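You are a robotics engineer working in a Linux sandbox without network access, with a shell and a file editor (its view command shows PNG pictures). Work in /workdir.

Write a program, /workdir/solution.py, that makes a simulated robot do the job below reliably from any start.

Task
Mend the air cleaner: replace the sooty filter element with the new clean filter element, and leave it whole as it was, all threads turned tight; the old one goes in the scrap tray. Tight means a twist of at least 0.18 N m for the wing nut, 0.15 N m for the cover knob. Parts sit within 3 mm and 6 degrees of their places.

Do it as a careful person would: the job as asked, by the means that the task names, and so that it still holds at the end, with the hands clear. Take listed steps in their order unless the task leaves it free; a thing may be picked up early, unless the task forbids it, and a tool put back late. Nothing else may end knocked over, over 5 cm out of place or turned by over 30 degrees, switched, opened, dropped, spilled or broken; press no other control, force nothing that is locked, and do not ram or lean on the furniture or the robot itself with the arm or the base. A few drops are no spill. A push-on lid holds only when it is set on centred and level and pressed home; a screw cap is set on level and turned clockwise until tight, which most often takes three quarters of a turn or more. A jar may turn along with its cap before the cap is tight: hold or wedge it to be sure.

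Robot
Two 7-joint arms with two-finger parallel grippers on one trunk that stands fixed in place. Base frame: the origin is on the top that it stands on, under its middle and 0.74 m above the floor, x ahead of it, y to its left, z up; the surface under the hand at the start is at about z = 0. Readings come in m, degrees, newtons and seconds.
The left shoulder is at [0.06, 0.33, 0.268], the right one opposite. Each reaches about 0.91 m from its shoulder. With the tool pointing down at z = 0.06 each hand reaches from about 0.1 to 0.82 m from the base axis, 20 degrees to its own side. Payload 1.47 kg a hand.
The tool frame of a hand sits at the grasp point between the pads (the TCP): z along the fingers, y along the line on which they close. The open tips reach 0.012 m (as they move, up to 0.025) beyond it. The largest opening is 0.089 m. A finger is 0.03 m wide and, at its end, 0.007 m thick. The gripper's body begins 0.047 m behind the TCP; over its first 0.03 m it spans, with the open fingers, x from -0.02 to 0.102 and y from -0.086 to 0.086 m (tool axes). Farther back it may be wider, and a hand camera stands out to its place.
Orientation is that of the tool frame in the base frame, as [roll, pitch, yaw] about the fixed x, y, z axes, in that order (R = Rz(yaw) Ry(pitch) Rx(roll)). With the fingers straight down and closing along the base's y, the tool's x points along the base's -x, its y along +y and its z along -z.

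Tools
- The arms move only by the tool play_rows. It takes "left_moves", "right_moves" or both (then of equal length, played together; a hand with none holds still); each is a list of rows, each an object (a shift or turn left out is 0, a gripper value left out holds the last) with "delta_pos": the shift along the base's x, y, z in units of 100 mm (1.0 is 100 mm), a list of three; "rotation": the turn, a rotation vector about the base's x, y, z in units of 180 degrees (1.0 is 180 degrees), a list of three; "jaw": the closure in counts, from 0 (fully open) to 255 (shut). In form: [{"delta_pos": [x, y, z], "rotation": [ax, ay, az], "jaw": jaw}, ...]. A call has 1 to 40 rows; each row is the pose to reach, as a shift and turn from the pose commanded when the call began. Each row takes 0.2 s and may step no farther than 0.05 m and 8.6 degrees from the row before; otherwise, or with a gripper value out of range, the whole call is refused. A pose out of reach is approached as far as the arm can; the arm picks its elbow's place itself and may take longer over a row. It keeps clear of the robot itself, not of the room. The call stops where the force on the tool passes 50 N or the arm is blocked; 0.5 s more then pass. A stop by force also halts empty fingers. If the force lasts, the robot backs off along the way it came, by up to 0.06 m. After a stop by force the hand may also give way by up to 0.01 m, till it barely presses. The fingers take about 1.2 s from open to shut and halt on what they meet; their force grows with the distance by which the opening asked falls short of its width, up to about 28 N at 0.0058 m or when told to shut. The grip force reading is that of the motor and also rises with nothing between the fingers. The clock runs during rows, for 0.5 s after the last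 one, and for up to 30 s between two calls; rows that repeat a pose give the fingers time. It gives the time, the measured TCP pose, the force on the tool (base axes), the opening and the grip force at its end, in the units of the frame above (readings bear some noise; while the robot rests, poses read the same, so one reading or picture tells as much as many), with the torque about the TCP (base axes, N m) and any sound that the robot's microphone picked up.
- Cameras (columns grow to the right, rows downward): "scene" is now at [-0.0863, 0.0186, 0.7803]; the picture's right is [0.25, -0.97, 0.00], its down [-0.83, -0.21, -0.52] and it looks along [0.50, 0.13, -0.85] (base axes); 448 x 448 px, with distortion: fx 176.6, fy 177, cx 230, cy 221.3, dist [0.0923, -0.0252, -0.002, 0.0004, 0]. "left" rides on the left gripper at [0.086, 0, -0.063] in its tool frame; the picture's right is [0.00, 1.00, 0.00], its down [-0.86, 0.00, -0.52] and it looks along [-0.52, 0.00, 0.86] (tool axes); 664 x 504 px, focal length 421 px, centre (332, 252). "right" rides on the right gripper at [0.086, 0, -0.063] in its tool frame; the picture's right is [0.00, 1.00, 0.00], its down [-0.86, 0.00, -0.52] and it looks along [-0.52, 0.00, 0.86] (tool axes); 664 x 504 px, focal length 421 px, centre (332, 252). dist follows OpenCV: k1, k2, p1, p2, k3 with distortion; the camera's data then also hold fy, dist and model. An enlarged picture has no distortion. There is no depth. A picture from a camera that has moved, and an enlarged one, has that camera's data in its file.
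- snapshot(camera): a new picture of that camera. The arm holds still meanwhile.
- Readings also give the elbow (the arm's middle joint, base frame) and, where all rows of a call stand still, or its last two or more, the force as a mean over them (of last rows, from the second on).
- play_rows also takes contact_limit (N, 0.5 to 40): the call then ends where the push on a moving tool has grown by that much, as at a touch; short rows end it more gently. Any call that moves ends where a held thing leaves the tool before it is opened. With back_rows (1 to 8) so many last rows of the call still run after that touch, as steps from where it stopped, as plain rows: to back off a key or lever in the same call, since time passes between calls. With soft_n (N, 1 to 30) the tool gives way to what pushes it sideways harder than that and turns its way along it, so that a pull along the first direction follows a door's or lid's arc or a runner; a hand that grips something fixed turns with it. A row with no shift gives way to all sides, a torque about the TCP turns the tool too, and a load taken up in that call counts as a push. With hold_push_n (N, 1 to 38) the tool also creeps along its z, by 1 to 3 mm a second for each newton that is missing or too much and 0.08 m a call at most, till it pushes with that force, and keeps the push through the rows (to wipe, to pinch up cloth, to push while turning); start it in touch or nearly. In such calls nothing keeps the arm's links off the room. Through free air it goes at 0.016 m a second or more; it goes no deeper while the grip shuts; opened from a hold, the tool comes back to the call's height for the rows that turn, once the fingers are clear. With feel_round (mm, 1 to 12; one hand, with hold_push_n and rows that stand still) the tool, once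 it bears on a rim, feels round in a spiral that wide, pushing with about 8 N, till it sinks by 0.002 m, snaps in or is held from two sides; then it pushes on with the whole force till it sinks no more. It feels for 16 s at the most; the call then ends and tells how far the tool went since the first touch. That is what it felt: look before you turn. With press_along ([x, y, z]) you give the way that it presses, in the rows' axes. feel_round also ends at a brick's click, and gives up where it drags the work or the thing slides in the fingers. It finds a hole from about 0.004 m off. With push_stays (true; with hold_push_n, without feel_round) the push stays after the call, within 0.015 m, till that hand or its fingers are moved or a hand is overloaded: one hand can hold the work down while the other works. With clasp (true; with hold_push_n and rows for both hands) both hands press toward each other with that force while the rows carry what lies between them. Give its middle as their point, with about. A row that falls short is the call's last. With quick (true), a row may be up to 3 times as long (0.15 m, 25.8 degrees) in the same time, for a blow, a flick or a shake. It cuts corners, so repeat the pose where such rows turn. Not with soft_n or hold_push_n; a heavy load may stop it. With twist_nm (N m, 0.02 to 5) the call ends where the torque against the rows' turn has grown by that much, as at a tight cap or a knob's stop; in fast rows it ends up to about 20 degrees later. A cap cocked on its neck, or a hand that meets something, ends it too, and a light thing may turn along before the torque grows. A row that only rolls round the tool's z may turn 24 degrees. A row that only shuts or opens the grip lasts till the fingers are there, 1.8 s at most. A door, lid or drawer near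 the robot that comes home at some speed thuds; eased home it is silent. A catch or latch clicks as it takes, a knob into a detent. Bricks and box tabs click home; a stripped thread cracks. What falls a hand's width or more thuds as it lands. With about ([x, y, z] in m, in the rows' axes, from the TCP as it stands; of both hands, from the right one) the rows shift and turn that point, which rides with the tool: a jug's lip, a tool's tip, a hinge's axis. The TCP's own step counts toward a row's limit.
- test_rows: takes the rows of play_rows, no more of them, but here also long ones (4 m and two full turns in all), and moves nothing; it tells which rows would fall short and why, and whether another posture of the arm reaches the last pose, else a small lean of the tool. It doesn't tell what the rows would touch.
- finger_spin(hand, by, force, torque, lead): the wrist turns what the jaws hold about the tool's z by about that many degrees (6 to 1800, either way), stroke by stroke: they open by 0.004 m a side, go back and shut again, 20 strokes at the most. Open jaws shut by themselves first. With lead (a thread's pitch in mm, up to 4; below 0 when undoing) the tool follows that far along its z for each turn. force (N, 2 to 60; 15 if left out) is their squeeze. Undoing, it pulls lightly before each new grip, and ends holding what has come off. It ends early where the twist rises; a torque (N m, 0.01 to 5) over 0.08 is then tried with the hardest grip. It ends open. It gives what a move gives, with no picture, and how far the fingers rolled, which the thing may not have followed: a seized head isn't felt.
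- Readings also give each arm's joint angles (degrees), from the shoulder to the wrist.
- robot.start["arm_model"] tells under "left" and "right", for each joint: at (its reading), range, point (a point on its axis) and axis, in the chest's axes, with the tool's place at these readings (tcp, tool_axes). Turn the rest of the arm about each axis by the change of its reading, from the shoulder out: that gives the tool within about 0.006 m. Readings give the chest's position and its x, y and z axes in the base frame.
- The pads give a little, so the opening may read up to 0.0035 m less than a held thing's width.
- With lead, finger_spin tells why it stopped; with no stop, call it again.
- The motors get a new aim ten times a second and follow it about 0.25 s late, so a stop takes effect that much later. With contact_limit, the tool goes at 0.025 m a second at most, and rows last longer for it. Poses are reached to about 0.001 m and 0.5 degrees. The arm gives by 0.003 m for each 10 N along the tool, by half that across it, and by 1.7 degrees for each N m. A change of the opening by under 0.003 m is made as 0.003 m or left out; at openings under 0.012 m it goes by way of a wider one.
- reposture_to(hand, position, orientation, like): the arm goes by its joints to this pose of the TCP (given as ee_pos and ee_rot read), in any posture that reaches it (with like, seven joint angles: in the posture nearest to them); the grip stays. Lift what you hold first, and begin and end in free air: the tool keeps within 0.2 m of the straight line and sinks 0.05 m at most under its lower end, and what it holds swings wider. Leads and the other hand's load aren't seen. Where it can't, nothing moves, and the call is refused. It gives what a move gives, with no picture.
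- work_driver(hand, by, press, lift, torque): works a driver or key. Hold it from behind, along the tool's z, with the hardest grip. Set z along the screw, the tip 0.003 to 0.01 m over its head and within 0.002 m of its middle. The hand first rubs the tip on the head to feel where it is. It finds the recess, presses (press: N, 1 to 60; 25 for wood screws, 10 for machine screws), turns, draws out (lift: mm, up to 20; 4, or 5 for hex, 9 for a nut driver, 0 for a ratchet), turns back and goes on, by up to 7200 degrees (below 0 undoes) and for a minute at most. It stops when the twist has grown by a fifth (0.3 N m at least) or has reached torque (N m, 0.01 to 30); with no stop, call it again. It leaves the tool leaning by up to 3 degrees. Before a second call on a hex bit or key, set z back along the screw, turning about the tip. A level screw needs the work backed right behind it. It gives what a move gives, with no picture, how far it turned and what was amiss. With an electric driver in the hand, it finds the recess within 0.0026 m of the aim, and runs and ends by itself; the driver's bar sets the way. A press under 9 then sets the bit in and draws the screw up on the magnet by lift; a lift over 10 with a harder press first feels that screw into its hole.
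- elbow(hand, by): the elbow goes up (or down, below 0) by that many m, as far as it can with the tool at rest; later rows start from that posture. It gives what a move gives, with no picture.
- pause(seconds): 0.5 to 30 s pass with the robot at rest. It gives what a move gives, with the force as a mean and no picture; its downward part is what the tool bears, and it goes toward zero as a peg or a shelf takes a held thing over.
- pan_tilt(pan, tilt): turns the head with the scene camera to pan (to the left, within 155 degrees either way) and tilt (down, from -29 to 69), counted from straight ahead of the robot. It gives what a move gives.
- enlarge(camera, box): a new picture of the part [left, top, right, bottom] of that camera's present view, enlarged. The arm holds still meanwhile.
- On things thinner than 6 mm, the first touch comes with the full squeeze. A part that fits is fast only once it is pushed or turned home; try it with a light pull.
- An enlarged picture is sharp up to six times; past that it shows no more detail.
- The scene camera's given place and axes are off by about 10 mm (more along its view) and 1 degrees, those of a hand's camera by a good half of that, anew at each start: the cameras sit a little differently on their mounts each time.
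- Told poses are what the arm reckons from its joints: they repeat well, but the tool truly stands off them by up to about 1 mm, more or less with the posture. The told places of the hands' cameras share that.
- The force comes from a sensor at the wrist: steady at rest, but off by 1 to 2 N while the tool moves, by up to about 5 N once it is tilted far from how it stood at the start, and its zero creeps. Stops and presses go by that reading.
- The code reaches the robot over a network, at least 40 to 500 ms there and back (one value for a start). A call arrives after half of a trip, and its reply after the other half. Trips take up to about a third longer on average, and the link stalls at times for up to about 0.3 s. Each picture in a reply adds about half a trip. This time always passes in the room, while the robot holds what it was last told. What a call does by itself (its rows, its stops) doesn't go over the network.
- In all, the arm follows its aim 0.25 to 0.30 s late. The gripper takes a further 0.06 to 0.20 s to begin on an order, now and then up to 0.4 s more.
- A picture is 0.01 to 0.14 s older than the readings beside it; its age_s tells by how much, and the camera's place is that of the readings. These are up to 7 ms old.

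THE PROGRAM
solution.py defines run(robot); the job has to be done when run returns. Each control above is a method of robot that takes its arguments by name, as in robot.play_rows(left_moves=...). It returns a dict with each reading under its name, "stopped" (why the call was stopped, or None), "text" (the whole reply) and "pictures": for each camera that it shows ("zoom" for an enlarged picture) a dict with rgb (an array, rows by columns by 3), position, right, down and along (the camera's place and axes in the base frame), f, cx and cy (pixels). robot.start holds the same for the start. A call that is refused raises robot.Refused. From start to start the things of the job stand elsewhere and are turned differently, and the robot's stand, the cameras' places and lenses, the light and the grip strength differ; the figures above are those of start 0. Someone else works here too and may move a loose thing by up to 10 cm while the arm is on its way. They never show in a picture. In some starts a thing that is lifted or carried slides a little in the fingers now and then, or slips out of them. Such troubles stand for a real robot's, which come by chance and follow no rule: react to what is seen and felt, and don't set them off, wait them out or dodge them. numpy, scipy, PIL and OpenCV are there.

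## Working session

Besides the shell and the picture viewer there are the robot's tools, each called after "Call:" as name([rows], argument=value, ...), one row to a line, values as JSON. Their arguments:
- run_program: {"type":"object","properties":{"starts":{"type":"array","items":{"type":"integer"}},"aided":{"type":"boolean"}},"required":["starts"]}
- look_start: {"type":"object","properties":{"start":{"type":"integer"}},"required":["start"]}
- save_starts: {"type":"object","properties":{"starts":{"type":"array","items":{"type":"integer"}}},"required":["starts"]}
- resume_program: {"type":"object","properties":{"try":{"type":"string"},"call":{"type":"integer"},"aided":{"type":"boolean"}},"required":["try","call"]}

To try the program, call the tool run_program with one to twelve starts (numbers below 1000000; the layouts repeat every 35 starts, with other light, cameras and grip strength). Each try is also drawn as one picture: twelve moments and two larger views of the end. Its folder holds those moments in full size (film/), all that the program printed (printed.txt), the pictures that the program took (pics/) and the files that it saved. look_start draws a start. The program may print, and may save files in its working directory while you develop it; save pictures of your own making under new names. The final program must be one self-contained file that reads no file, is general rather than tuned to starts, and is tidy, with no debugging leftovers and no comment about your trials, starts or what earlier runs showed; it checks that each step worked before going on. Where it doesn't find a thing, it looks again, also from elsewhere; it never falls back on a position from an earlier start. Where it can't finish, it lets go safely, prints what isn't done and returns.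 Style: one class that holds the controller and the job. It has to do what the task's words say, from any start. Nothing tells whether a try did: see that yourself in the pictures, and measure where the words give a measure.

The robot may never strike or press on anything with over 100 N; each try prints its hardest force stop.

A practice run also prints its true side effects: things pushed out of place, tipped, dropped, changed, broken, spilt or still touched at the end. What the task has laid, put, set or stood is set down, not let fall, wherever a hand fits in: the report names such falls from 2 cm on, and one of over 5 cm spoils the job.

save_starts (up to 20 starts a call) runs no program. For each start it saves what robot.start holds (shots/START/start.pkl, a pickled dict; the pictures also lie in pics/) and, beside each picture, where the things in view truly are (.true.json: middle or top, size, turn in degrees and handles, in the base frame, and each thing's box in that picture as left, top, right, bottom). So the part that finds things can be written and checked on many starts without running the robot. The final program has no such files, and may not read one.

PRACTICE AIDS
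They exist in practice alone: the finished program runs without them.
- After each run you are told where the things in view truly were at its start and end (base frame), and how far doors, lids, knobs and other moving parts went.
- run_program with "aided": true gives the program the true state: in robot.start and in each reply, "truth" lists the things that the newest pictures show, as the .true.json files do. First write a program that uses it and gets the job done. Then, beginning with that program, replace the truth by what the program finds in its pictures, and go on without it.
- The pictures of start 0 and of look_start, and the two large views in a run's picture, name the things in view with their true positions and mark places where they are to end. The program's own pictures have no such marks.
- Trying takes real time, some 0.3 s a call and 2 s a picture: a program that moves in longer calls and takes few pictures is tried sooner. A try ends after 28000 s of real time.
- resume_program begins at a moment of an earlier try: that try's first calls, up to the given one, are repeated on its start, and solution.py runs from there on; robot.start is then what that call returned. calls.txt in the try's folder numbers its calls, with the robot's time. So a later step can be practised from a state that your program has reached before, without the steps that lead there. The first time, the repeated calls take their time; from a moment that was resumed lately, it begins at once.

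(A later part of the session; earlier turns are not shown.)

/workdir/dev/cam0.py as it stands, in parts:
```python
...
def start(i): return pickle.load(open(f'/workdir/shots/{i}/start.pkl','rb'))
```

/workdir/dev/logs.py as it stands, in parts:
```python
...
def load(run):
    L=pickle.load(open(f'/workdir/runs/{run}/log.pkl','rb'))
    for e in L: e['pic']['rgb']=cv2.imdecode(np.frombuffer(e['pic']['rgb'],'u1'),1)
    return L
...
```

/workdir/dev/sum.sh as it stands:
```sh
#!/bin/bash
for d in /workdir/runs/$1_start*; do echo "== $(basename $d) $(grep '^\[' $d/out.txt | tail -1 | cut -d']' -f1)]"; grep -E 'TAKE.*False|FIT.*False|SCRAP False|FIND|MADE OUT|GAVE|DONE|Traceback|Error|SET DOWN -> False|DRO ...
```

Call:
run_program(starts=[106,110,114,115,118,119,120,123,126,128,130,139], aided=true)

```text
start 106: the program ran to its end; ended at 1152 s after 545 calls; force stops 0; side effects: none; picture: runs/035_start106/film.png
truly, at the start (base frame, m): clean filter element middle [-0.007, 0.479, 0.024], turned 141.0 degrees; filter cover middle [0.15, 0.17, 0.123], turned -90.0 degrees; cover knob middle [0.15, 0.17, 0.176], turned -90.0 degrees; scrap tray top [0.287, 0.541, 0.004], turned -105.0 degrees; scrap tray middle [0.287, 0.541, 0.013], turned -105.0 degrees
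truly, at the end (base frame, m): filter cover middle [0.149, 0.17, 0.123], turned -90.0 degrees; cover knob middle [0.15, 0.17, 0.176], turned -4.0 degrees; sooty filter element middle [0.287, 0.538, 0.028], turned -105.0 degrees; scrap tray top [0.287, 0.541, 0.004], turned -105.0 degrees

start 110: the program ran to its end; ended at 1172 s after 541 calls; force stops 0; side effects: none; picture: runs/035_start110/film.png
truly, at the start (base frame, m): clean filter element middle [0.015, 0.21, 0.024], turned -63.0 degrees; filter cover middle [0.12, 0.12, 0.123], turned -135.0 degrees; cover knob middle [0.12, 0.12, 0.176], turned -135.0 degrees; scrap tray top [0.462, 0.301, 0.004], turned -107.0 degrees; air cleaner leaflet middle [0.239, -0.053, 0.133], turned -136.0 degrees
truly, at the end (base frame, m): filter cover middle [0.121, 0.121, 0.123], turned -135.0 degrees; cover knob middle [0.12, 0.12, 0.176], turned -103.0 degrees; sooty filter element middle [0.463, 0.303, 0.028], turned -106.0 degrees; scrap tray top [0.462, 0.301, 0.004], turned -107.0 degrees

start 114: the program ran to its end; ended at 1321 s after 589 calls; force stops 2, the hardest at 67 N; side effects: none; picture: runs/035_start114/film.png
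truly, at the start (base frame, m): clean filter element middle [0.145, -0.162, 0.024], turned 173.0 degrees; filter cover middle [0.05, 0.13, 0.123], turned 90.0 degrees; cover knob middle [0.05, 0.13, 0.176], turned 90.0 degrees; scrap tray top [0.177, -0.016, 0.004], turned -40.0 degrees; scrap tray middle [0.177, -0.016, 0.013], turned -40.0 degrees
truly, at the end (base frame, m): clean filter element middle [0.145, -0.162, 0.024], turned 173.0 degrees; foam sleeve middle [0.05, 0.13, 0.103], turned 90.0 degrees; filter plate middle [0.049, 0.129, 0.133], turned 156.0 degrees; filter cover middle [-0.231, 0.477, 0.045], turned 91.0 degrees; wing nut middle [0.05, 0.13, 0.153], turned -15.0 degrees; cover knob middle [0.001, -0.13, 0.009], turned 152.0 degrees; sooty filter element middle [0.05, 0.13, 0.102], turned 90.0 degrees; scrap tray top [0.177, -0.016, 0.004], turned -40.0 degrees; air cleaner leaflet middle [-0.215, 0.143, 0.133], turned 73.0 degrees; scrap tray middle [0.177, -0.016, 0.013], turned -40.0 degrees

start 115: the program ran to its end; ended at 1129 s after 538 calls; force stops 0; side effects: none; picture: runs/035_start115/film.png
truly, at the start (base frame, m): clean filter element middle [0.024, 0.162, 0.024], turned 83.0 degrees; filter cover middle [0.15, -0.13, 0.123], turned -90.0 degrees; cover knob middle [0.15, -0.13, 0.176], turned -90.0 degrees; scrap tray top [0.163, 0.128, 0.004], turned -85.0 degrees; air cleaner leaflet middle [0.39, -0.222, 0.133], turned -74.0 degrees; scrap tray middle [0.163, 0.128, 0.013], turned -85.0 degrees
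truly, at the end (base frame, m): filter cover middle [0.151, -0.13, 0.123], turned -90.0 degrees; cover knob middle [0.15, -0.13, 0.176], turned 31.0 degrees; sooty filter element middle [0.163, 0.124, 0.028], turned -85.0 degrees

start 118: the program ran to its end; ended at 1558 s after 745 calls; force stops 0; side effects: none; picture: runs/035_start118/film.png
truly, at the start (base frame, m): clean filter element middle [0.177, 0.027, 0.024], turned -131.0 degrees; filter cover middle [0.05, 0.13, 0.123], turned 90.0 degrees; cover knob middle [0.05, 0.13, 0.176], turned 90.0 degrees; scrap tray top [0.004, -0.153, 0.004], turned 98.0 degrees
truly, at the end (base frame, m): filter cover middle [0.051, 0.131, 0.123], turned -90.0 degrees; cover knob middle [0.05, 0.13, 0.176], turned -177.0 degrees; sooty filter element middle [0.018, -0.134, 0.028], turned 98.0 degrees; scrap tray top [0.004, -0.153, 0.004], turned 98.0 degrees

start 119: the program ran to its end; ended at 1187 s after 574 calls; force stops 0; side effects: none; picture: runs/035_start119/film.png
truly, at the start (base frame, m): clean filter element middle [0.229, 0.226, 0.024], turned 134.0 degrees; filter cover middle [0.085, 0.085, 0.123], turned -135.0 degrees; cover knob middle [0.085, 0.085, 0.176], turned -135.0 degrees; scrap tray top [0.42, 0.299, 0.004], turned -159.0 degrees; air cleaner leaflet middle [0.238, -0.101, 0.133], turned -125.0 degrees
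truly, at the end (base frame, m): filter cover middle [0.085, 0.085, 0.123], turned -135.0 degrees; cover knob middle [0.085, 0.085, 0.176], turned -105.0 degrees; sooty filter element middle [0.418, 0.296, 0.028], turned -134.0 degrees; scrap tray top [0.42, 0.299, 0.004], turned -159.0 degrees

start 120: the program ran to its end; ended at 2027 s after 876 calls; force stops 0; side effects: none; picture: runs/035_start120/film.png
truly, at the start (base frame, m): clean filter element middle [0.182, -0.471, 0.024], turned 60.0 degrees; filter cover middle [0.05, -0.17, 0.123], turned 90.0 degrees; cover knob middle [0.05, -0.17, 0.176], turned 90.0 degrees; scrap tray top [0.025, -0.571, 0.004], turned 102.0 degrees
truly, at the end (base frame, m): foam sleeve middle [0.051, -0.171, 0.102], turned -90.0 degrees; filter plate middle [0.051, -0.17, 0.132], turned 90.0 degrees; filter cover middle [0.051, -0.169, 0.123], turned 90.0 degrees; wing nut middle [0.05, -0.17, 0.149], turned 165.0 degrees; cover knob middle [0.05, -0.17, 0.176], turned -43.0 degrees; sooty filter element middle [0.025, -0.57, 0.028], turned -78.0 degrees; scrap tray top [0.025, -0.571, 0.004], turned 102.0 degrees

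start 123: the program ran to its end; ended at 1582 s after 770 calls; force stops 0; side effects: none; picture: runs/035_start123/film.png
truly, at the start (base frame, m): clean filter element middle [0.197, -0.313, 0.024], turned -22.0 degrees; filter cover middle [0.05, -0.17, 0.123], turned 90.0 degrees; cover knob middle [0.05, -0.17, 0.176], turned 90.0 degrees
truly, at the end (base frame, m): foam sleeve middle [0.051, -0.171, 0.102], turned -89.0 degrees; filter plate middle [0.049, -0.17, 0.132], turned 90.0 degrees; filter cover middle [0.05, -0.171, 0.123], turned 90.0 degrees; wing nut middle [0.05, -0.17, 0.149], turned -73.0 degrees; cover knob middle [0.05, -0.17, 0.176], turned -102.0 degrees; sooty filter element middle [0.032, -0.566, 0.028], turned -109.0 degrees; scrap tray top [0.032, -0.567, 0.004], turned 71.0 degrees

start 126: the program ran to its end; ended at 1800 s after 880 calls; force stops 3, the hardest at 55 N; side effects: none; picture: runs/035_start126/film.png
truly, at the start (base frame, m): clean filter element middle [0.197, -0.139, 0.024], turned 105.0 degrees; filter cover middle [0.05, -0.17, 0.123], turned 90.0 degrees; cover knob middle [0.05, -0.17, 0.176], turned 90.0 degrees; scrap tray top [0.206, -0.404, 0.004], turned 73.0 degrees; scrap tray middle [0.206, -0.404, 0.013], turned 73.0 degrees
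truly, at the end (base frame, m): filter cover middle [0.05, -0.169, 0.123], turned 90.0 degrees; cover knob middle [0.05, -0.17, 0.176], turned 5.0 degrees; sooty filter element middle [0.204, -0.41, 0.028], turned -82.0 degrees

start 128: the program ran to its end; ended at 1263 s after 575 calls; force stops 0; side effects: none; picture: runs/035_start128/film.png
truly, at the start (base frame, m): clean filter element middle [0.2, -0.305, 0.024], turned -126.0 degrees; filter cover middle [0.1, -0.17, 0.123], turned 90.0 degrees; cover knob middle [0.1, -0.17, 0.176], turned 90.0 degrees; scrap tray top [0.203, -0.574, 0.004], turned 96.0 degrees
truly, at the end (base frame, m): clean filter element middle [0.1, -0.171, 0.102], turned -90.0 degrees; filter cover middle [0.1, -0.17, 0.123], turned 90.0 degrees; cover knob middle [0.1, -0.17, 0.176], turned 172.0 degrees; sooty filter element middle [0.202, -0.574, 0.028], turned -84.0 degrees; scrap tray top [0.203, -0.574, 0.004], turned 96.0 degrees

start 130: the program ran to its end; ended at 2032 s after 917 calls; force stops 0; side effects: none; picture: runs/035_start130/film.png
truly, at the start (base frame, m): clean filter element middle [0.2, -0.281, 0.024], turned 75.0 degrees; filter cover middle [0.05, -0.17, 0.123], turned 90.0 degrees; cover knob middle [0.05, -0.17, 0.176], turned 90.0 degrees; scrap tray top [0.072, -0.523, 0.004], turned 92.0 degrees
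truly, at the end (base frame, m): foam sleeve middle [0.05, -0.171, 0.102], turned 90.0 degrees; filter plate middle [0.05, -0.169, 0.132], turned -91.0 degrees; filter cover middle [0.05, -0.171, 0.123], turned 90.0 degrees; wing nut middle [0.05, -0.17, 0.149], turned -95.0 degrees; cover knob middle [0.05, -0.17, 0.176], turned 14.0 degrees; sooty filter element middle [0.057, -0.538, 0.028], turned -88.0 degrees; scrap tray top [0.072, -0.523, 0.004], turned 92.0 degrees

start 139: the program ran to its end; ended at 1143 s after 530 calls; force stops 0; side effects: none; picture: runs/035_start139/film.png
truly, at the start (base frame, m): clean filter element middle [0.008, 0.086, 0.024], turned 1.0 degrees; filter cover middle [0.15, -0.13, 0.123], turned -90.0 degrees; cover knob middle [0.15, -0.13, 0.176], turned -90.0 degrees; scrap tray top [0.183, 0.092, 0.004], turned 118.0 degrees; air cleaner leaflet middle [0.46, -0.193, 0.133], turned -91.0 degrees; scrap tray middle [0.183, 0.092, 0.013], turned 118.0 degrees
truly, at the end (base frame, m): filter cover middle [0.149, -0.13, 0.123], turned -90.0 degrees; cover knob middle [0.15, -0.13, 0.176], turned -7.0 degrees; sooty filter element middle [0.182, 0.093, 0.028], turned -63.0 degrees; scrap tray top [0.183, 0.092, 0.004], turned 118.0 degrees
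```

```bash
cd /workdir; dev/sum.sh 035; grep -c leant runs/035_start*/out.txt
```

```text
== 035_start106 [545 1152 2049]
388 FIT plate False;542 FIT knob True;DONE;

== 035_start110 [541 1172 1933]
538 FIT knob True;DONE;

== 035_start114 [588 1321 2240]
156 FIND cover;178 ~tilt 91 merit 0.45 TRUE [0.016, -0.209, 0.036] tilt 91;178 FIND cover;195 ~tilt 91 merit 0.61 TRUE [0.016, -0.209, 0.036] tilt 91;195 DRAG cover;222 FIND cover;236 ~tilt 91 merit 0.70 TRUE [-0.047, -0.236, 0.036] tilt 91;243 TAKE left cover False;246 TAKE left cover False;271 FIND cover;285 ~tilt 0 merit 0.86 TRUE [-0.165, -0.215, 0.045] tilt 0;389 FIND nut;401 ~tilt 0 merit 0.38 TRUE [0.05, 0.13, 0.153] tilt 0;409 ~tilt 0 merit 0.44 TRUE [0.05, 0.13, 0.153] tilt 0;424 TAKE left nut False;438 TAKE left nut False;464 TAKE right nut False;483 TAKE left nut False;504 TAKE right nut False;523 TAKE left nut False;543 TAKE right nut False;563 TAKE left nut False;586 TAKE right nut False;GAVE UP the nut could not be taken;

== 035_start115 [538 1129 2023]
389 FIT nut False;535 FIT knob True;DONE;

== 035_start118 [745 1558 2651]
150 FIND cover;166 ~tilt 0 merit 0.43 TRUE [0.05, 0.129, 0.132] tilt 5;396 FIT sleeve False;410 FIT sleeve False;429 FIT sleeve False;460 FIT sleeve False;470 FIT sleeve False;632 FIT cover False;647 FIND cover;658 ~tilt 0 merit 0.60 TRUE [-0.113, 0.564, 0.045] tilt 0;658 FIT cover False;743 FIT knob True;DONE;

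== 035_start119 [574 1187 2041]
345 FIND sleeve;356 ~tilt 0 merit 0.97 TRUE [0.531, 0.019, 0.021] tilt 0;370 TAKE right sleeve False;571 FIT knob True;DONE;

== 035_start120 [872 2027 3378]
306 TAKE right new element False;332 FIND new element;354 ~tilt 0 merit 0.83 TRUE [0.145, -0.508, 0.024] tilt 0;354 TAKE left new element False;362 TAKE right old element False;472 FIND sleeve;483 ~tilt 0 merit 0.69 TRUE [0.199, 0.228, 0.021] tilt 0;499 FIT sleeve False;507 FIND sleeve;518 ~tilt 78 merit 0.71 TRUE [0.122, -0.07, 0.033] tilt 77;540 FIND sleeve;551 ~tilt 0 merit 0.66 TRUE [0.222, 0.219, 0.021] tilt 0;551 FIT sleeve False;601 FIT plate False;609 FIT plate False;649 FIT plate False;657 FIT plate False;705 FIT plate False;869 FIT knob True;DONE;

== 035_start123 [766 1582 2779]
389 FIT sleeve False;398 FIT sleeve False;432 FIT sleeve False;441 FIT sleeve False;523 FIT plate False;531 FIT plate False;566 FIT plate False;573 FIT plate False;764 FIT knob True;DONE;

== 035_start126 [880 1800 2923]
283 TAKE right nut False;407 TAKE right nut False;530 TAKE right nut False;877 FIT knob True;DONE;

== 035_start128 [575 1262 2122]
572 FIT knob True;DONE;

== 035_start130 [913 2032 3399]
435 FIT sleeve False;441 FIT sleeve False;472 FIND sleeve;485 ~tilt 0 merit 0.96 TRUE [-0.222, -0.572, 0.021] tilt 0;506 FIT sleeve False;544 FIT plate False;552 FIT plate False;588 FIT plate False;597 FIT plate False;633 FIND plate;650 ~tilt 0 merit 0.95 TRUE [-0.15, 0.154, 0.007] tilt 0;675 FIT plate False;683 FIT plate False;750 FIND nut;764 ~tilt 0 merit 0.74 TRUE [0.093, 0.16, 0.01] tilt 0;910 FIT knob True;DONE;

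== 035_start139 [530 1143 2049]
527 FIT knob True;DONE;

runs/035_start106/out.txt:0
runs/035_start110/out.txt:0
runs/035_start114/out.txt:0
runs/035_start115/out.txt:0
runs/035_start118/out.txt:1
runs/035_start119/out.txt:0
runs/035_start120/out.txt:0
runs/035_start123/out.txt:0
runs/035_start126/out.txt:0
runs/035_start128/out.txt:0
runs/035_start130/out.txt:0
runs/035_start139/out.txt:0
```

```bash
cd /workdir; cat dev/show.py; python3 dev/show.py 035_123 372 400 q | cut -c1-260
```

```text
#!/usr/bin/env python3
"""show.py RUN FROM TO [q] [pattern]"""
import sys,re,glob
run=glob.glob('/workdir/runs/%s*/out.txt'%sys.argv[1]) if '_' not in sys.argv[1] else ['/workdir/runs/%s/out.txt'%sys.argv[1].replace('_','_start')]
a,b=int(sys.argv[2]),int(sys.argv[3]); opts=sys.argv[4:]; pat=[o for o in opts if o!='q']
for l in open(run[0]):
    m=re.match(r'\[(\d+) ',l)
    if m and not a<=int(m[1])<=b: continue
    if 'q' not in opts: l=re.sub(r' q \[[^]]*\]','',l)
    if pat and m and not re.search(pat[0],l): continue
    l=re.sub(r' +',' ',l).replace('[ ','[').replace(' ]',']').replace("contact_limit","cl").replace("(right hand)","").replace("(left hand)","").replace('approached as far as the arm can','').replace('the force on the tool changed by as much as was asked','TOUCH').replace('the torque grew by the amount asked','TWIST')
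    l=re.sub(r'; the commanded pose is now the measured one[^|]*','',l)
    print(l.rstrip()[:250])
[372 725 1389] play r 1 [-0.2106 -0.5705 0.1288 90.4] w 0.0752 0.1 F [-0.8 0.2 -0.3] Tz 0.01 q [150 -34 70 145 40 56 100]
[374 726 1391] look 39 right [-0.2106 -0.5705 0.1288 90.4 0.3 -0.1]
[374 726 1391] measure sleeve shift [0.1 0.4 -0.7 0. 0. 0.] merit 0.93 err [-0.6 1. -0.7 0.4] 0.6s
[374 726 1391] LINE UP right sleeve (array([-0.211, -0.571, 0.049, 90.376, 0. , 0.]), 'span 0.0560 price 0.0 after 0')
[375 728 1392] play r 1 [-0.2099 -0.5714 0.1289 90.4] w 0.0752 0.0 F [-0.6 0.3 -0.4] Tz 0.01 q [150 -35 71 145 40 56 101]
[376 729 1393] play r 1 [-0.21 -0.5712 0.0943 90.4] w 0.0752 0.0 F [-0.7 0.4 -0.2] Tz 0.01 q [144 -31 79 146 42 49 100]
[377 731 1394] play r 9 {'cl': 6} [-0.2098 -0.5715 0.0491 90.4] w 0.0752 0.1 F [-0.7 0.4 -0.3] Tz 0.01 q [132 -27 95 148 45 40 98]
[378 733 1396] play r 1 [-0.2099 -0.5716 0.0496 90.4] w 0.0517 1.4 F [-0.5 0.5 0.3] Tz 0.0 q [132 -27 95 148 45 40 99]
[379 736 1399] play r 8 [-0.2098 -0.5716 0.1295 90.4] w 0.0517 1.9 F [-0.3 0.3 -0.5] Tz 0.01 q [150 -34 70 145 39 56 101]
[379 736 1399] TAKE right sleeve True
[380 736 1408] test every row is in reach
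[381 740 1410] play r 5 [-0.1705 -0.5449 0.3075 80.1] w 0.0517 1.2 F [-0.5 0.3 -0.3] Tz 0.02 q [157 -52 43 131 33 91 108]
[382 744 1415] play r 15 [0.098 -0.0858 0.3162 76.] w 0.0517 1.5 F [-0.2 0.3 -0.4] Tz 0.01 q [149 -66 -35 137 -33 103 49]
[383 745 1416] play r 3 [0.05 -0.172 0.2603 90.4] w 0.0517 1.7 F [-0.6 0.3 -0.6] Tz 0.02 q [148 -83 -25 156 -26 105 47]
[383 745 1416] approach right 2 -> 1 17.1s
[385 746 1419] look 40 right [0.0503 -0.1715 0.2608 90.3 -0.3 0.3]
[385 746 1423] measure sleeve shift [1.5 0.7 -3.3 -0.2 1. 0.] merit 0.91 err [-0.6 1.6 -0.5 0.1] tilt 1 3.8s
[385 746 1423] measure cleaner shift [-0.1 -0.2 -1.2 0. 0. 0.] merit 0.84 err [-61.3 -321. -0. -43.7] 0.1s
[386 750 1427] play r 1 [0.0506 -0.1727 0.2607 91.] w 0.0517 1.6 F [-0.6 0.6 -0.2] Tz 0.0 q [148 -83 -25 156 -26 105 46]
[387 751 1429] play r 1 [0.0505 -0.1724 0.2359 91.] w 0.0517 2.1 F [-0.7 0.2 0.3] Tz 0.0 q [147 -86 -27 160 -29 103 46]
[388 756 1436] play r 24 {'cl': 4} [0.0506 -0.1721 0.1531 91.] w 0.0524 3.4 F [-0.4 0.4 0.3] Tz 0.02 q [139 -92 -39 174 -40 97 44] stopped in row 22 : the held thing left the tool
[389 758 1439] play r 11 [0.05 -0.1726 0.2614 91.] w 0.0517 1.6 F [-0.5 0.4 -0.3] Tz 0.01 q [148 -83 -25 156 -26 105 46]
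[389 758 1439] FIT sleeve False
[390 758 1448] test every row is in reach
[391 761 1450] play r 1 [0.0501 -0.1724 0.2642 91.] w 0.0517 2.4 F [-0.4 0.4 -0.2] Tz 0.01 q [148 -83 -25 155 -26 105 46]
[392 762 1451] play r 2 [0.0501 -0.1725 0.264 91.] w 0.0517 1.8 F [-0.4 0.3 -0.3] Tz 0.01 q [148 -83 -25 155 -26 105 46]
[392 762 1451] approach right 2 -> 1 11.9s
[394 763 1454] look 41 right [0.0501 -0.1725 0.264 91. -0.8 -0.2]
[394 763 1464] measure sleeve shift [-0.8 0.1 -1.7 -0.1 -1.8 0.] merit 0.93 err [-0.6 1.1 1.1 0.8] tilt 2 10.0s
[394 763 1465] measure cleaner shift [0.2 -0. -1.2 -0. 0. 0.] merit 0.87 err [-61.3 -320.9 -0. -43.7] 0.8s
[395 768 1470] play r 1 [0.0509 -0.1714 0.264 90.8] w 0.0517 1.6 F [-0.6 0.3 -0.2] Tz 0.01 q [148 -82 -26 154 -26 105 46]
[396 769 1471] play r 1 [0.0512 -0.1722 0.2373 90.8] w 0.0517 1.8 F [-0.5 0.2 -0.2] Tz 0.01 q [147 -84 -28 159 -28 103 46]
[397 774 1478] play r 24 {'cl': 4} [0.0509 -0.1718 0.1476 90.8] w 0.0527 4.7 F [-0.5 0.5 -0.8] Tz 0.01 q [138 -90 -41 174 -40 96 44] stopped in row 24 : TOUCH; the commanded pose now lies on the row's line, as far along as the tool got
[398 777 1483] play r 12 [0.0512 -0.172 0.2643 90.8] w 0.0517 1.5 F [-0.6 0.3 -0.4] Tz 0.02 q [148 -82 -26 154 -26 105 46]
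[398 777 1483] FIT sleeve False
[399 787 1513] play r 2 [-0.0108 -0.189 0.3082 92.9] w 0.0517 1.7 F [-0.6 0.3 -0.5] Tz 0.0 q [150 -70 -15 148 -14 102 49]
[400 790 1519] play r 13 [-0.267 -0.5836 0.2946 31.2] w 0.0517 1.5 F [-0.7 0.6 -0.2] Tz 0.02 q [121 -60 61 115 51 99 143]
DONE
```

```bash
cd /workdir; for r in 035_123 035_130 035_118 035_120 035_128 035_106 035_126; do echo "== $r"; grep -B3 -E "FIT (sleeve|plate)" runs/${r/_/_start}/out.txt | grep -E "contact_limit|FIT" | sed 's/  */ /g; s/contact_limit/cl/; s/the force on the tool changed by as much as was asked/TOUCH/; s/; the commanded.*//' | cut -c1-220; done; python3 - <<'EOF'
import pickle
s=pickle.load(open('/workdir/shots/0/start.pkl','rb')); print(s['arm_model']['right']['range'])
EOF
```

```text
== 035_123
[388 756 1436] play r 24 {'cl': 4} [ 0.0506 -0.1721 0.1531 91. ] w 0.0524 3.4 F [-0.4 0.4 0.3] Tz 0.02 q [139 -92 -39 174 -40 97 44] stopped in row 22 (right hand): the held thing left the tool
[389 758 1439] FIT sleeve False
[397 774 1478] play r 24 {'cl': 4} [ 0.0509 -0.1718 0.1476 90.8 ] w 0.0527 4.7 F [-0.5 0.5 -0.8] Tz 0.01 q [138 -90 -41 174 -40 96 44] stopped in row 24 (right hand): TOUCH
[398 777 1483] FIT sleeve False
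[431 841 1592] play r 24 {'cl': 4} [ 0.0512 -0.1714 0.1563 90.3 ] w 0.0517 2.6 F [-0.9 0.1 0.7] Tz 0.01 q [129 -86 -32 175 -32 90 36] stopped in row 20 (right hand): the held thing left the tool
[432 843 1595] FIT sleeve False
[440 859 1625] play r 24 {'cl': 4} [ 0.0503 -0.1703 0.1386 91. ] w 0.056 13.7 F [-0.3 0.8 -0.4] Tz 0.0 q [129 -80 -36 175 -34 86 35] stopped in row 24 (right hand): TOUCH
[441 862 1629] FIT sleeve False
[499 973 1789] FIT sleeve True
[522 1029 1899] play r 13 {'cl': 4} [ 0.0511 -0.1691 0.1754 -135.2 ] w 0.0239 28.0 F [-0.8 0. -0.6] Tz 0.03 q [142 -89 -37 169 -36 98 -90] stopped in row 12 (right hand): TOUCH
[523 1031 1904] FIT plate False
[530 1055 1955] play r 13 {'cl': 4} [ 0.05 -0.1708 0.1748 -135.4 ] w 0.0239 28.2 F [-1.4 0.3 -0.7] Tz 0.02 q [141 -91 -34 171 -36 98 -89] stopped in row 12 (right hand): TOUCH
[531 1057 1958] FIT plate False
[565 1143 2126] play r 13 {'cl': 4} [ 0.0513 -0.1697 0.1851 -133.3 ] w 0.0239 27.8 F [-1.3 -0.3 -0.3] Tz 0.03 q [144 -90 -35 168 -36 100 -90] stopped in row 9 (right hand): TOUCH
[566 1145 2129] FIT plate False
[572 1155 2146] play r 13 {'cl': 4} [ 0.0506 -0.1693 0.1755 -135.5 ] w 0.0239 27.6 F [-1.8 -0.4 -0.9] Tz 0.03 q [142 -89 -37 169 -36 98 -89] stopped in row 12 (right hand): TOUCH
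[573 1157 2149] FIT plate False
[615 1247 2283] FIT plate True
== 035_130
[434 911 1691] play r 24 {'cl': 4} [ 0.0507 -0.1719 0.1409 90.1 ] w 0.0559 14.8 F [-0.6 0.3 0.2] Tz 0.0 q [137 -92 -42 175 -42 95 44] stopped in row 24 (right hand): TOUCH
[435 914 1696] FIT sleeve False
[441 922 1719] FIT sleeve False
[505 1039 1922] play r 24 {'cl': 4} [ 0.0506 -0.1706 0.1552 89.7 ] w 0.0517 3.1 F [-0.4 -0.2 0.1] Tz 0.01 q [129 -84 -33 174 -33 89 36] stopped in row 20 (right hand): the held thing left the tool
[506 1042 1928] FIT sleeve False
[519 1064 1972] FIT sleeve True
[543 1127 2077] play r 13 {'cl': 4} [ 0.0505 -0.17 0.2007 -138.4 ] w 0.024 27.9 F [-0.9 -0.7 -0.4] Tz 0.0 q [ 94 -74 -1 169 -1 84 -127] stopped in row 5 (right hand): TOUCH
[544 1129 2080] FIT plate False
[551 1151 2121] play r 13 {'cl': 4} [ 0.0506 -0.1696 0.2008 -138.8 ] w 0.0236 27.9 F [-0.5 -0.6 0.1] Tz 0.01 q [ 95 -73 0 169 -1 84 -126] stopped in row 5 (right hand): TOUCH
[552 1152 2124] FIT plate False
[587 1245 2299] play r 13 {'cl': 4} [ 0.0498 -0.1699 0.1725 -136.1 ] w 0.024 28.0 F [-0.4 -0.4 -0.3] Tz 0.01 q [ 124 -79 -26 172 -25 87 -104] stopped in row 12 (right hand): TOUCH
[588 1247 2302] FIT plate False
[596 1258 2320] play r 13 {'cl': 4} [ 0.05 -0.1702 0.1729 -136.1 ] w 0.024 28.0 F [-0.6 -0.1 -0.2] Tz 0.0 q [ 124 -79 -26 172 -25 87 -104] stopped in row 13 (right hand): TOUCH
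[597 1260 2323] FIT plate False
[674 1459 2650] play l 13 {'cl': 4} [ 0.0498 -0.1695 0.1754 -133.4 ] w 0.024 28.0 F [-0.8 -3.3 -1. ] Tz -0.01 q [-146 -100 -59 108 -91 122 6] stopped in row 11 (left hand): TOUCH
[675 1461 2653] FIT plate False
[682 1486 2705] play l 13 {'cl': 4} [ 0.0508 -0.1695 0.1764 -133.3 ] w 0.024 27.8 F [-0.9 -0.9 0.4] Tz -0.01 q [-146 -100 -59 108 -91 123 6] stopped in row 12 (left hand): TOUCH
[683 1488 2709] FIT plate False
[730 1609 2921] FIT plate True
== 035_118
[396 801 1463] FIT sleeve False
[410 828 1519] FIT sleeve False
[428 859 1564] play l 24 {'cl': 4} [ 0.0502 0.1325 0.1413 -90. ] w 0.0556 12.7 F [ 0.1 -0.7 0. ] Tz 0.01 q [ 61 -67 34 173 33 73 -25] stopped in row 24 (left hand): TOUCH
[429 862 1567] FIT sleeve False
[459 914 1644] play l 24 {'cl': 4} [ 0.0503 0.1326 0.1398 -90.2 ] w 0.056 13.7 F [ 0.2 -1.3 0.6] Tz -0.03 q [ 62 -66 33 173 32 72 -24] stopped in row 24 (left hand): TOUCH
[460 917 1649] FIT sleeve False
[468 931 1673] play l 24 {'cl': 4} [ 0.0498 0.1306 0.1389 -90.3 ] w 0.056 14.2 F [ 1.4 -2.7 0.8] Tz 0.05 q [ 60 -58 34 168 29 72 -23] 
[469 933 1675] play l 6 {'cl': 3} [ 0.0496 0.1305 0.1357 -90.3 ] w 0.056 14.9 F [ 0.2 -0.7 0.1] Tz 0.01 q [ 60 -57 35 169 29 71 -23] stopped in row 3 (left hand): TOUCH
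[470 936 1679] FIT sleeve False
[525 1046 1834] FIT sleeve True
[553 1101 1937] FIT plate True
== 035_120
[499 1047 1914] FIT sleeve False
[551 1150 2104] FIT sleeve False
[576 1207 2183] FIT sleeve True
[600 1272 2288] play r 13 {'cl': 4} [ 0.0505 -0.17 0.1777 -133.2 ] w 0.0239 26.7 F [ 0.4 -0.2 0.8] Tz -0.02 q [ 96 -73 -2 172 -2 81 -131] stopped in row 11 (right hand): TOUCH
[601 1274 2291] FIT plate False
[608 1300 2348] play r 13 {'cl': 4} [ 0.0503 -0.1703 0.2007 -133.1 ] w 0.0239 26.7 F [-0.4 -0.3 -0.2] Tz -0.02 q [ 96 -73 -2 169 -2 84 -131] stopped in row 5 (right hand): TOUCH
[609 1302 2351] FIT plate False
[648 1421 2561] play r 13 {'cl': 4} [ 0.052 -0.1691 0.2047 -132.8 ] w 0.0239 27.3 F [ 0.2 -0.3 0.6] Tz -0.02 q [ 128 -79 -24 166 -23 92 -105] stopped in row 4 (right hand): TOUCH
[649 1422 2563] FIT plate False
[656 1446 2610] play r 13 {'cl': 4} [ 0.0511 -0.1689 0.2011 -133.3 ] w 0.0239 26.9 F [ 0.2 -0.2 0.1] Tz -0.02 q [ 127 -79 -23 167 -24 91 -104] stopped in row 5 (right hand): TOUCH
[657 1448 2612] FIT plate False
[704 1611 2895] play l 13 {'cl': 4} [ 0.0514 -0.1694 0.1769 -136.7 ] w 0.0239 26.9 F [ 0.3 -1.5 0.5] Tz 0.02 q [-150 -92 -66 108 -84 114 2] stopped in row 12 (left hand): TOUCH
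[705 1613 2897] FIT plate False
[717 1643 2941] FIT plate True
== 035_128
[398 862 1553] FIT sleeve True
[427 916 1619] FIT plate True
== 035_106
[368 741 1432] FIT sleeve True
[387 799 1550] play l 13 {'cl': 4} [ 0.1499 0.1697 0.1641 -46.6 ] w 0.024 26.0 F [ 3.9 -2.2 -0.9] Tz 0.0 q [ 25 -74 32 170 31 82 -16] stopped in row 13 (left hand): TOUCH
[388 802 1553] FIT plate False
[401 821 1582] FIT plate True
== 035_126
[704 1418 2343] FIT sleeve True
[730 1472 2430] FIT plate True
[[-175.0, 175.0], [-116.0, 118.0], [-175.0, 175.0], [-3.0, 181.0], [-175.0, 175.0], [-95.0, 178.0], [-175.0, 175.0]]
```

```bash
cd /workdir; python3 dev/show.py 035_123 486 531 q | cut -c1-240; python3 dev/show.py 035_128 388 427 q | cut -c1-220
```

```text
[486 954 1756] repo l 0 [0.051 -0.1717 0.394 90.9] w 0.0517 0.9 F [-0.1 0. 0.] Tz 0.01 q [27 25 85 80 -25 96 -161]
[487 954 1757] test every row is in reach
[488 955 1759] play l 4 [0.0501 -0.1715 0.2608 90.5] w 0.0517 1.9 F [-0.4 -0.1 0.1] Tz 0.01 q [19 27 86 104 -28 76 -158]
[488 955 1759] approach left 2 -> 0 18.5s
[490 956 1761] look 53 left [0.0501 -0.1716 0.2613 90.5 -0.1 0.1]
[490 956 1767] measure sleeve shift [0.3 1.2 -3.3 -0.2 -0.1 0.] merit 0.91 err [-1.2 -0.2 1. 0.3] tilt 1 6.2s
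[490 956 1768] measure cleaner shift [0.1 1.2 -0.3 -0. 0. 0.] merit 0.83 err [-61.8 -321.3 -0. -43.7] 0.4s
[491 960 1771] play l 1 [0.051 -0.1714 0.261 91.] w 0.0517 1.5 F [0. 0.1 0.3] Tz 0.01 q [18 27 86 105 -28 75 -157]
[492 961 1773] play l 1 [0.0507 -0.1716 0.2345 91.] w 0.052 1.7 F [-0.4 0.2 -0.1] Tz 0.01 q [19 28 84 108 -30 72 -156]
[493 966 1780] play l 24 {'cl': 4} [0.0509 -0.1715 0.1399 90.9] w 0.056 15.1 F [-0.3 0.1 0.] Tz 0.02 q [26 33 74 116 -38 60 -152]
[494 968 1782] play l 6 {'cl': 3} [0.0513 -0.1718 0.1361 91.] w 0.056 15.2 F [-0.3 0.1 0.6] Tz 0.03 q [26 34 73 116 -38 60 -151] stopped in row 4 : TOUCH; the commanded pose now lies on the row's line, as far along as the tool got
[495 969 1784] play l 1 [0.0513 -0.1718 0.136 91.] w 0.0752 0.1 F [-0.2 0. 0.] Tz 0.02 q [26 34 73 116 -38 60 -151]
[496 971 1786] play l 5 [0.0504 -0.1715 0.1961 91.] w 0.0752 0.1 F [-0.3 0. 0.] Tz 0.02 q [21 30 80 112 -33 66 -154]
[497 972 1787] play l 1 [0.0511 -0.1714 0.2322 91.] w 0.0752 0.0 F [-0.1 -0.5 0.3] Tz 0.01 q [19 28 84 108 -30 72 -156]
[499 973 1789] look 54 left [0.0505 -0.1714 0.2321 91. -0.1 0.1]
[499 973 1789] measure cleaner shift [-0.1 -0. -0.3 -0. 0. 0.] merit 0.85 err [-61.8 -321.4 -0. -43.7] 0.2s
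[499 973 1789] measure sleeve shift [0.1 0.9 0.4 0.3 0. 0.2] merit 0.95 err [-0.8 -0.6 0.4 -0.1] 0.2s
[499 973 1789] FIT sleeve True
[500 976 1792] play l 4 [0.0507 -0.1712 0.37 90.9] w 0.0752 0.1 F [0.2 -0.4 -0.1] Tz 0.01 q [23 24 87 86 -24 92 -160]
[501 977 1794] play l 2 [0.0509 -0.1713 0.37 91.] w 0.0752 0.1 F [-0.3 -0.2 0.] Tz 0.02 q [23 24 87 86 -24 92 -160]
[502 981 1799] repo l 0 [0.3395 0.6403 0.4601 25.1] w 0.0752 0.0 F [-0.2 0. 0.2] Tz 0.01 q [-144 21 116 84 -19 105 -6]
[503 984 1804] repo r 0 [0.1796 -0.6202 0.4401 -59.8] w 0.0756 0.1 F [-0.6 0.4 0.] Tz 0.02 q [-82 -28 10 107 5 100 -13]
[504 989 1809] play r 22 [-0.2499 -0.4292 0.4402 134.6] w 0.0756 0.0 F [-0.8 0.3 -0.1] Tz 0.02 q [-137 -26 -17 105 -8 100 72]
[505 992 1811] play r 9 [-0.2495 -0.4294 0.111 134.3] w 0.0756 0.0 F [-0.7 0.1 -0.1] Tz 0.02 q [-138 -19 -25 155 -11 42 72]
[505 992 1811] approach right 8 -> 3 7.8s
[506 993 1812] play r 1 [-0.2495 -0.4295 0.111 134.3] w 0.0403 0.1 F [-0.6 0. -0.2] Tz 0.03 q [-138 -19 -25 155 -11 42 72]
[508 994 1814] look 55 right [-0.2495 -0.4295 0.111 134.3 0.2 0.]
[508 994 1815] measure plate shift [-0.1 -0.3 -0.7 0.1 0. 0.] merit 0.82 err [-1.3 -0.2 -0.5 0.6] 0.8s
[508 994 1815] LINE UP right plate (array([-0.25 , -0.43 , 0.031, 134.596, 0. , 0.]), 'span 0.0240 price 0.0 after 0')
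[509 996 1817] play r 1 [-0.2501 -0.4304 0.11 134.8] w 0.0403 0.0 F [-0.7 0.1 -0.1] Tz 0.03 q [-138 -18 -25 156 -12 42 72]
[510 997 1818] play r 1 [-0.2501 -0.4302 0.0757 134.9] w 0.0403 0.2 F [-0.6 0.2 0.] Tz 0.03 q [-137 -12 -27 157 -10 34 71]
[511 999 1822] play r 9 {'cl': 6} [-0.2511 -0.4304 0.0302 134.8] w 0.0403 0.1 F [-0.6 0.2 -0.1] Tz 0.02 q [-134 -2 -29 158 -3 23 65]
[512 1001 1825] play r 1 [-0.251 -0.4303 0.0301 134.8] w 0.0239 28.2 F [-0.4 0.3 0.] Tz 0.02 q [-134 -2 -29 158 -3 23 65]
[513 1003 1829] play r 8 [-0.2501 -0.4303 0.1103 134.8] w 0.0239 28.3 F [-0.7 0.1 -0.6] Tz 0.03 q [-139 -18 -24 155 -11 42 72]
[513 1003 1829] TAKE right plate True
[514 1008 1840] play r 7 [-0.25 -0.4304 0.3747 134.8] w 0.0239 28.2 F [-0.7 -0.1 -0.8] Tz 0.02 q [-137 -30 -18 120 -9 90 73]
[514 1008 1843] REFUSED reposture_to it found no way there; nothing moved
[514 1008 1845] REFUSED reposture_to it found no way there; nothing moved
[514 1008 1848] REFUSED reposture_to it found no way there; nothing moved
[514 1008 1850] REFUSED reposture_to it found no way there; nothing moved
[515 1011 1856] repo r 0 [0.181 -0.6201 0.4399 -60.] w 0.0239 27.7 F [-0.6 -0.2 -0.8] Tz 0.02 q [-68 -27 0 107 0 100 -8]
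[516 1019 1875] repo r 0 [0.0493 -0.1706 0.3755 -134.6] w 0.0239 27.5 F [-0.8 0.1 -0.4] Tz 0.03 q [156 -70 -20 133 -21 115 -85]
[517 1020 1879] play r 4 [0.049 -0.1708 0.2427 -134.8] w 0.0239 28.3 F [-0.8 0.2 -0.4] Tz 0.01 q [147 -84 -27 158 -28 103 -88]
[517 1020 1879] approach right 2 -> 0 50.5s
[519 1021 1883] look 56 right [0.049 -0.1706 0.2426 -134.7 0.1 0.]
[519 1021 1887] measure plate shift [0.5 0.8 -1.4 0.4 1.4 -0.] merit 0.82 err [-0.3 -1.1 -1.3 0.7] 4.0s
[519 1021 1887] measure cleaner shift [-0.3 -1.9 -0.9 -0. 0. 0.] merit 0.79 err [-59.9 -321.7 -0. -43.8] 0.1s
[520 1026 1894] play r 1 [0.0514 -0.1696 0.2423 -135.2] w 0.0239 27.6 F [-0.6 0. -0.4] Tz 0.03 q [147 -84 -29 158 -28 103 -88]
[521 1026 1895] play r 1 [0.0508 -0.1695 0.2148 -135.2] w 0.0239 27.5 F [-0.5 -0.2 -0.9] Tz 0.03 q [144 -86 -32 163 -31 101 -89]
[522 1029 1899] play r 13 {'cl': 4} [0.0511 -0.1691 0.1754 -135.2] w 0.0239 28.0 F [-0.8 0. -0.6] Tz 0.03 q [142 -89 -37 169 -36 98 -90] stopped in row 12 : TOUCH; the commanded pose now lies on the row's line, as far along as the tool got
[523 1031 1904] play r 7 [0.0509 -0.1695 0.2428 -135.2] w 0.0239 27.6 F [-0.5 0. -0.6] Tz 0.03 q [146 -83 -28 158 -28 103 -89]
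[523 1031 1904] FIT plate False
[524 1032 1905] play r 1 [0.0508 -0.1694 0.2448 -135.2] w 0.0239 28.0 F [-0.8 0. -0.7] Tz 0.03 q [146 -83 -28 158 -28 103 -89]
[525 1033 1907] play r 2 [0.0508 -0.1694 0.2447 -135.2] w 0.0239 27.6 F [-0.7 -0.1 -0.7] Tz 0.03 q [146 -83 -28 158 -28 103 -89]
[525 1033 1907] approach right 2 -> 0 3.1s
[527 1034 1911] look 57 right [0.0508 -0.1694 0.2447 -135.2 -1.4 0.1]
[527 1034 1914] measure plate shift [-0.2 -0.3 1.4 -2.3 -4.7 -0.] merit 0.57 err [-1.6 -2.5 4.3 -2.] tilt 5 2.9s
[527 1034 1930] measure plate shift [-1.5 0.1 0. 0.3 -3.8 -0.] merit 0.79 err [-0. -1.6 2.9 0.5] tilt 5 16.0s
[527 1034 1930] measure cleaner shift [0.2 -0. -0.9 0. 0. 0.] merit 0.83 err [-59.8 -321.6 -0. -43.7] 0.1s
[528 1051 1949] play r 1 [0.0506 -0.1716 0.2432 -135.3] w 0.0239 28.5 F [-0.6 0.1 -0.5] Tz 0.01 q [147 -85 -25 159 -28 103 -88]
[529 1052 1950] play r 1 [0.05 -0.1715 0.2144 -135.3] w 0.0239 27.9 F [-0.6 -0.1 -0.5] Tz 0.02 q [144 -87 -28 164 -31 101 -88]
[530 1055 1955] play r 13 {'cl': 4} [0.05 -0.1708 0.1748 -135.4] w 0.0239 28.2 F [-1.4 0.3 -0.7] Tz 0.02 q [141 -91 -34 171 -36 98 -89] stopped in row 12 : TOUCH; the commanded pose now lies on the row's line, as far along as the tool got
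[531 1057 1958] play r 7 [0.0497 -0.1719 0.2444 -135.4] w 0.0239 28.2 F [-0.7 0.1 -0.5] Tz 0.02 q [146 -84 -25 159 -28 103 -88]
[531 1057 1958] FIT plate False
DONE
[389 843 1525] look 40 right [0.1012 -0.171 0.2607 90. 0. -0.1]
[389 843 1531] measure sleeve shift [1. -0. -5.4 0.3 0.5 0.] merit 0.86 err [0.3 0.7 0.3 0.3] tilt 1 6.4s
[389 843 1531] measure cleaner shift [-0. 0.1 -1.2 0. 0. 0.] merit 0.89 err [-40. -280.2 -0. -0.] 0.3s
[390 848 1536] play r 1 [0.1 -0.1718 0.2619 89.5] w 0.0515 1.1 F [-1.1 1. -0.3] Tz -0.02 q [135 -84 -27 155 -29 106 34]
[391 849 1537] play r 1 [0.1005 -0.1726 0.2384 89.5] w 0.0515 2.3 F [-1.1 1. 0.2] Tz -0.01 q [134 -87 -30 159 -31 105 34]
[392 854 1544] play r 24 {'cl': 4} [0.1001 -0.1716 0.1429 89.6] w 0.0562 16.9 F [-1.2 1.2 0.1] Tz -0.01 q [125 -95 -45 174 -45 99 31]
[393 856 1546] play r 6 {'cl': 3} [0.1004 -0.172 0.1382 89.5] w 0.0562 17.3 F [-1.3 1. 0.4] Tz -0.01 q [124 -95 -46 174 -46 98 30] stopped in row 5 : TOUCH; the commanded pose now lies on the row's line, as far along as 
[394 858 1548] play r 1 [0.1004 -0.172 0.1382 89.5] w 0.0753 0.1 F [-1.3 0.9 -0.1] Tz -0.01 q [124 -95 -46 174 -46 98 30]
[395 860 1549] play r 5 [0.1006 -0.1719 0.1986 89.6] w 0.0753 0.1 F [-1.1 0.9 -0.5] Tz -0.01 q [130 -91 -35 165 -36 102 32]
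[396 860 1550] play r 1 [0.0997 -0.1724 0.2324 89.6] w 0.0753 0.1 F [-1. 0.9 -0.3] Tz -0.02 q [134 -87 -30 160 -32 104 34]
[398 862 1552] look 41 right [0.0999 -0.1723 0.2322 89.5 -0.4 -0.1]
[398 862 1552] measure cleaner shift [-0.1 -0.1 -1.1 -0.1 0. 0.] merit 0.83 err [-39.9 -280.2 -0. -0.1] 0.2s
[398 862 1553] measure sleeve shift [-0.5 0.4 -0.5 -0.4 0.2 -0.] merit 0.94 err [0.2 0.4 -0.5 -0.5] 0.3s
[398 862 1553] FIT sleeve True
[399 868 1559] play r 4 [0.1006 -0.1722 0.3689 89.5] w 0.0753 0.1 F [-1.1 0.9 -0.1] Tz -0.01 q [139 -71 -21 134 -22 115 33]
[400 870 1561] play r 4 [0.0104 -0.2628 0.3689 89.5] w 0.0753 0.0 F [-1.3 1.1 -0.1] Tz -0.02 q [136 -74 -2 139 -2 116 46]
[401 872 1563] repo r 0 [0.2013 -0.0199 0.4392 60.] w 0.0753 0.1 F [-1.5 1.5 -0.6] Tz -0.01 q [66 -22 0 104 0 99 6]
[402 872 1564] test every row is in reach
[403 876 1566] play r 10 [-0.011 0.1493 0.4393 135.5] w 0.0753 0.0 F [-1.3 1.7 -0.5] Tz -0.01 q [83 6 17 75 -2 99 -36]
[404 878 1569] play r 9 [-0.0097 0.1496 0.1103 135.4] w 0.0753 0.0 F [-1.3 0.9 0.1] Tz 0.0 q [84 12 14 123 -4 45 -34]
[404 878 1569] approach right 8 -> 1 15.9s
[405 880 1570] play r 1 [-0.0098 0.1493 0.1102 135.5] w 0.0406 0.0 F [-1.2 0.8 -0.3] Tz 0.0 q [84 12 14 123 -4 45 -34]
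[407 881 1573] look 42 right [-0.0098 0.1493 0.1102 135.5 -0.2 -0.1]
[407 881 1574] measure plate shift [-0. 0.1 -1.1 0. 0. 0.] merit 0.92 err [-0.4 0.3 -0.9 0.5] 0.7s
[407 881 1574] LINE UP right plate (array([-0.01 , 0.149, 0.031, 135.452, 0. , -0.]), 'span 0.0240 price 0.0 after 0')
[408 884 1575] play r 1 [-0.011 0.1496 0.1102 135.5] w 0.0406 0.0 F [-1.1 0.9 -0.1] Tz 0.0 q [84 12 14 123 -4 46 -34]
[409 884 1576] play r 1 [-0.0106 0.1498 0.0762 135.5] w 0.0406 0.0 F [-1.3 1.2 -0.2] Tz -0.02 q [84 16 14 124 -6 41 -33]
[410 888 1582] play r 9 {'cl': 6} [-0.0111 0.1489 0.0311 135.5] w 0.0406 0.1 F [-1.1 1.1 -0.2] Tz -0.01 q [85 22 13 125 -9 34 -31]
[411 890 1583] play r 1 [-0.0109 0.1499 0.0312 135.5] w 0.0242 27.9 F [-1.1 1.3 -0.1] Tz 0.0 q [85 22 13 125 -9 34 -31]
[412 892 1585] play r 8 [-0.0107 0.1489 0.1114 135.4] w 0.0242 27.9 F [-1.3 0.8 -0.7] Tz -0.01 q [83 12 16 123 -4 46 -34]
[412 892 1585] TAKE right plate True
[413 892 1586] test every row is in reach
[414 894 1588] play r 5 [-0.0105 0.149 0.3025 135.5] w 0.0242 27.7 F [-1.3 1.1 -0.9] Tz -0.01 q [80 1 19 103 0 76 -37]
[415 897 1592] play r 10 [0.0995 -0.1706 0.3027 135.] w 0.0242 28.2 F [-1.3 1.3 -0.2] Tz 0.0 q [79 -65 -2 150 -2 96 -56]
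[416 898 1593] play r 2 [0.0995 -0.1701 0.2435 135.] w 0.0242 28.3 F [-0.8 0.8 -0.5] Tz -0.01 q [79 -69 -2 161 -2 89 -57]
[416 898 1593] approach right 2 -> 0 8.1s
[418 900 1596] look 43 right [0.0995 -0.17 0.243 135. 0.2 0.]
[418 900 1600] measure plate shift [-0.4 -0. -2.5 -0.6 0.5 0.] merit 0.85 err [0. 0.5 -1. -0.6] 3.2s
[418 900 1600] measure cleaner shift [0.3 0.3 -1. 0. 0. 0.] merit 0.90 err [-40.2 -280. -0. -0.1] 0.2s
[419 904 1604] play r 1 [0.0996 -0.1703 0.2427 135.5] w 0.0242 28.0 F [-1.5 0.9 -0.6] Tz -0.01 q [79 -70 -2 161 -2 89 -57]
[420 905 1605] play r 1 [0.0996 -0.1699 0.2167 135.5] w 0.0242 28.1 F [-1.2 1. -0.3] Tz -0.02 q [79 -71 -3 166 -2 85 -57]
[421 908 1608] play r 13 {'cl': 4} [0.0993 -0.1698 0.1652 135.5] w 0.0242 27.7 F [-1.3 0.8 -0.4] Tz -0.01 q [79 -72 -3 174 -2 78 -57]
[422 911 1612] play r 6 {'cl': 3} [0.0992 -0.1698 0.1572 135.5] w 0.0242 28.1 F [-1.2 1. 0.] Tz 0.0 q [79 -72 -3 176 -2 77 -57] stopped in row 6 : TOUCH; the commanded pose now lies on the row's line, as far along as the
[423 912 1613] play r 1 [0.0991 -0.1697 0.1571 135.5] w 0.0402 0.0 F [-0.9 1.2 -0.4] Tz 0.0 q [79 -72 -3 176 -2 77 -57]
[424 914 1614] play r 5 [0.0993 -0.17 0.2174 135.5] w 0.0402 0.0 F [-1.1 1. -0.4] Tz -0.01 q [79 -71 -2 165 -2 85 -57]
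[425 915 1615] play r 1 [0.0995 -0.1694 0.2325 135.5] w 0.0402 0.0 F [-1.2 1.1 -0.5] Tz 0.0 q [79 -70 -2 162 -2 87 -57]
[427 916 1618] look 44 right [0.0996 -0.1695 0.2321 135.5 0.2 0.]
[427 916 1618] measure cleaner shift [-0.2 0. -1. 0. 0. 0.] merit 0.92 err [-40.2 -280.1 -0. -0.] 0.3s
[427 916 1619] measure plate shift [-0.1 0.3 -1.3 0.3 0.3 -0.4] merit 0.92 err [-0.5 -0.2 -1.3 0.2] 0.9s
[427 916 1619] FIT plate True
DONE
```

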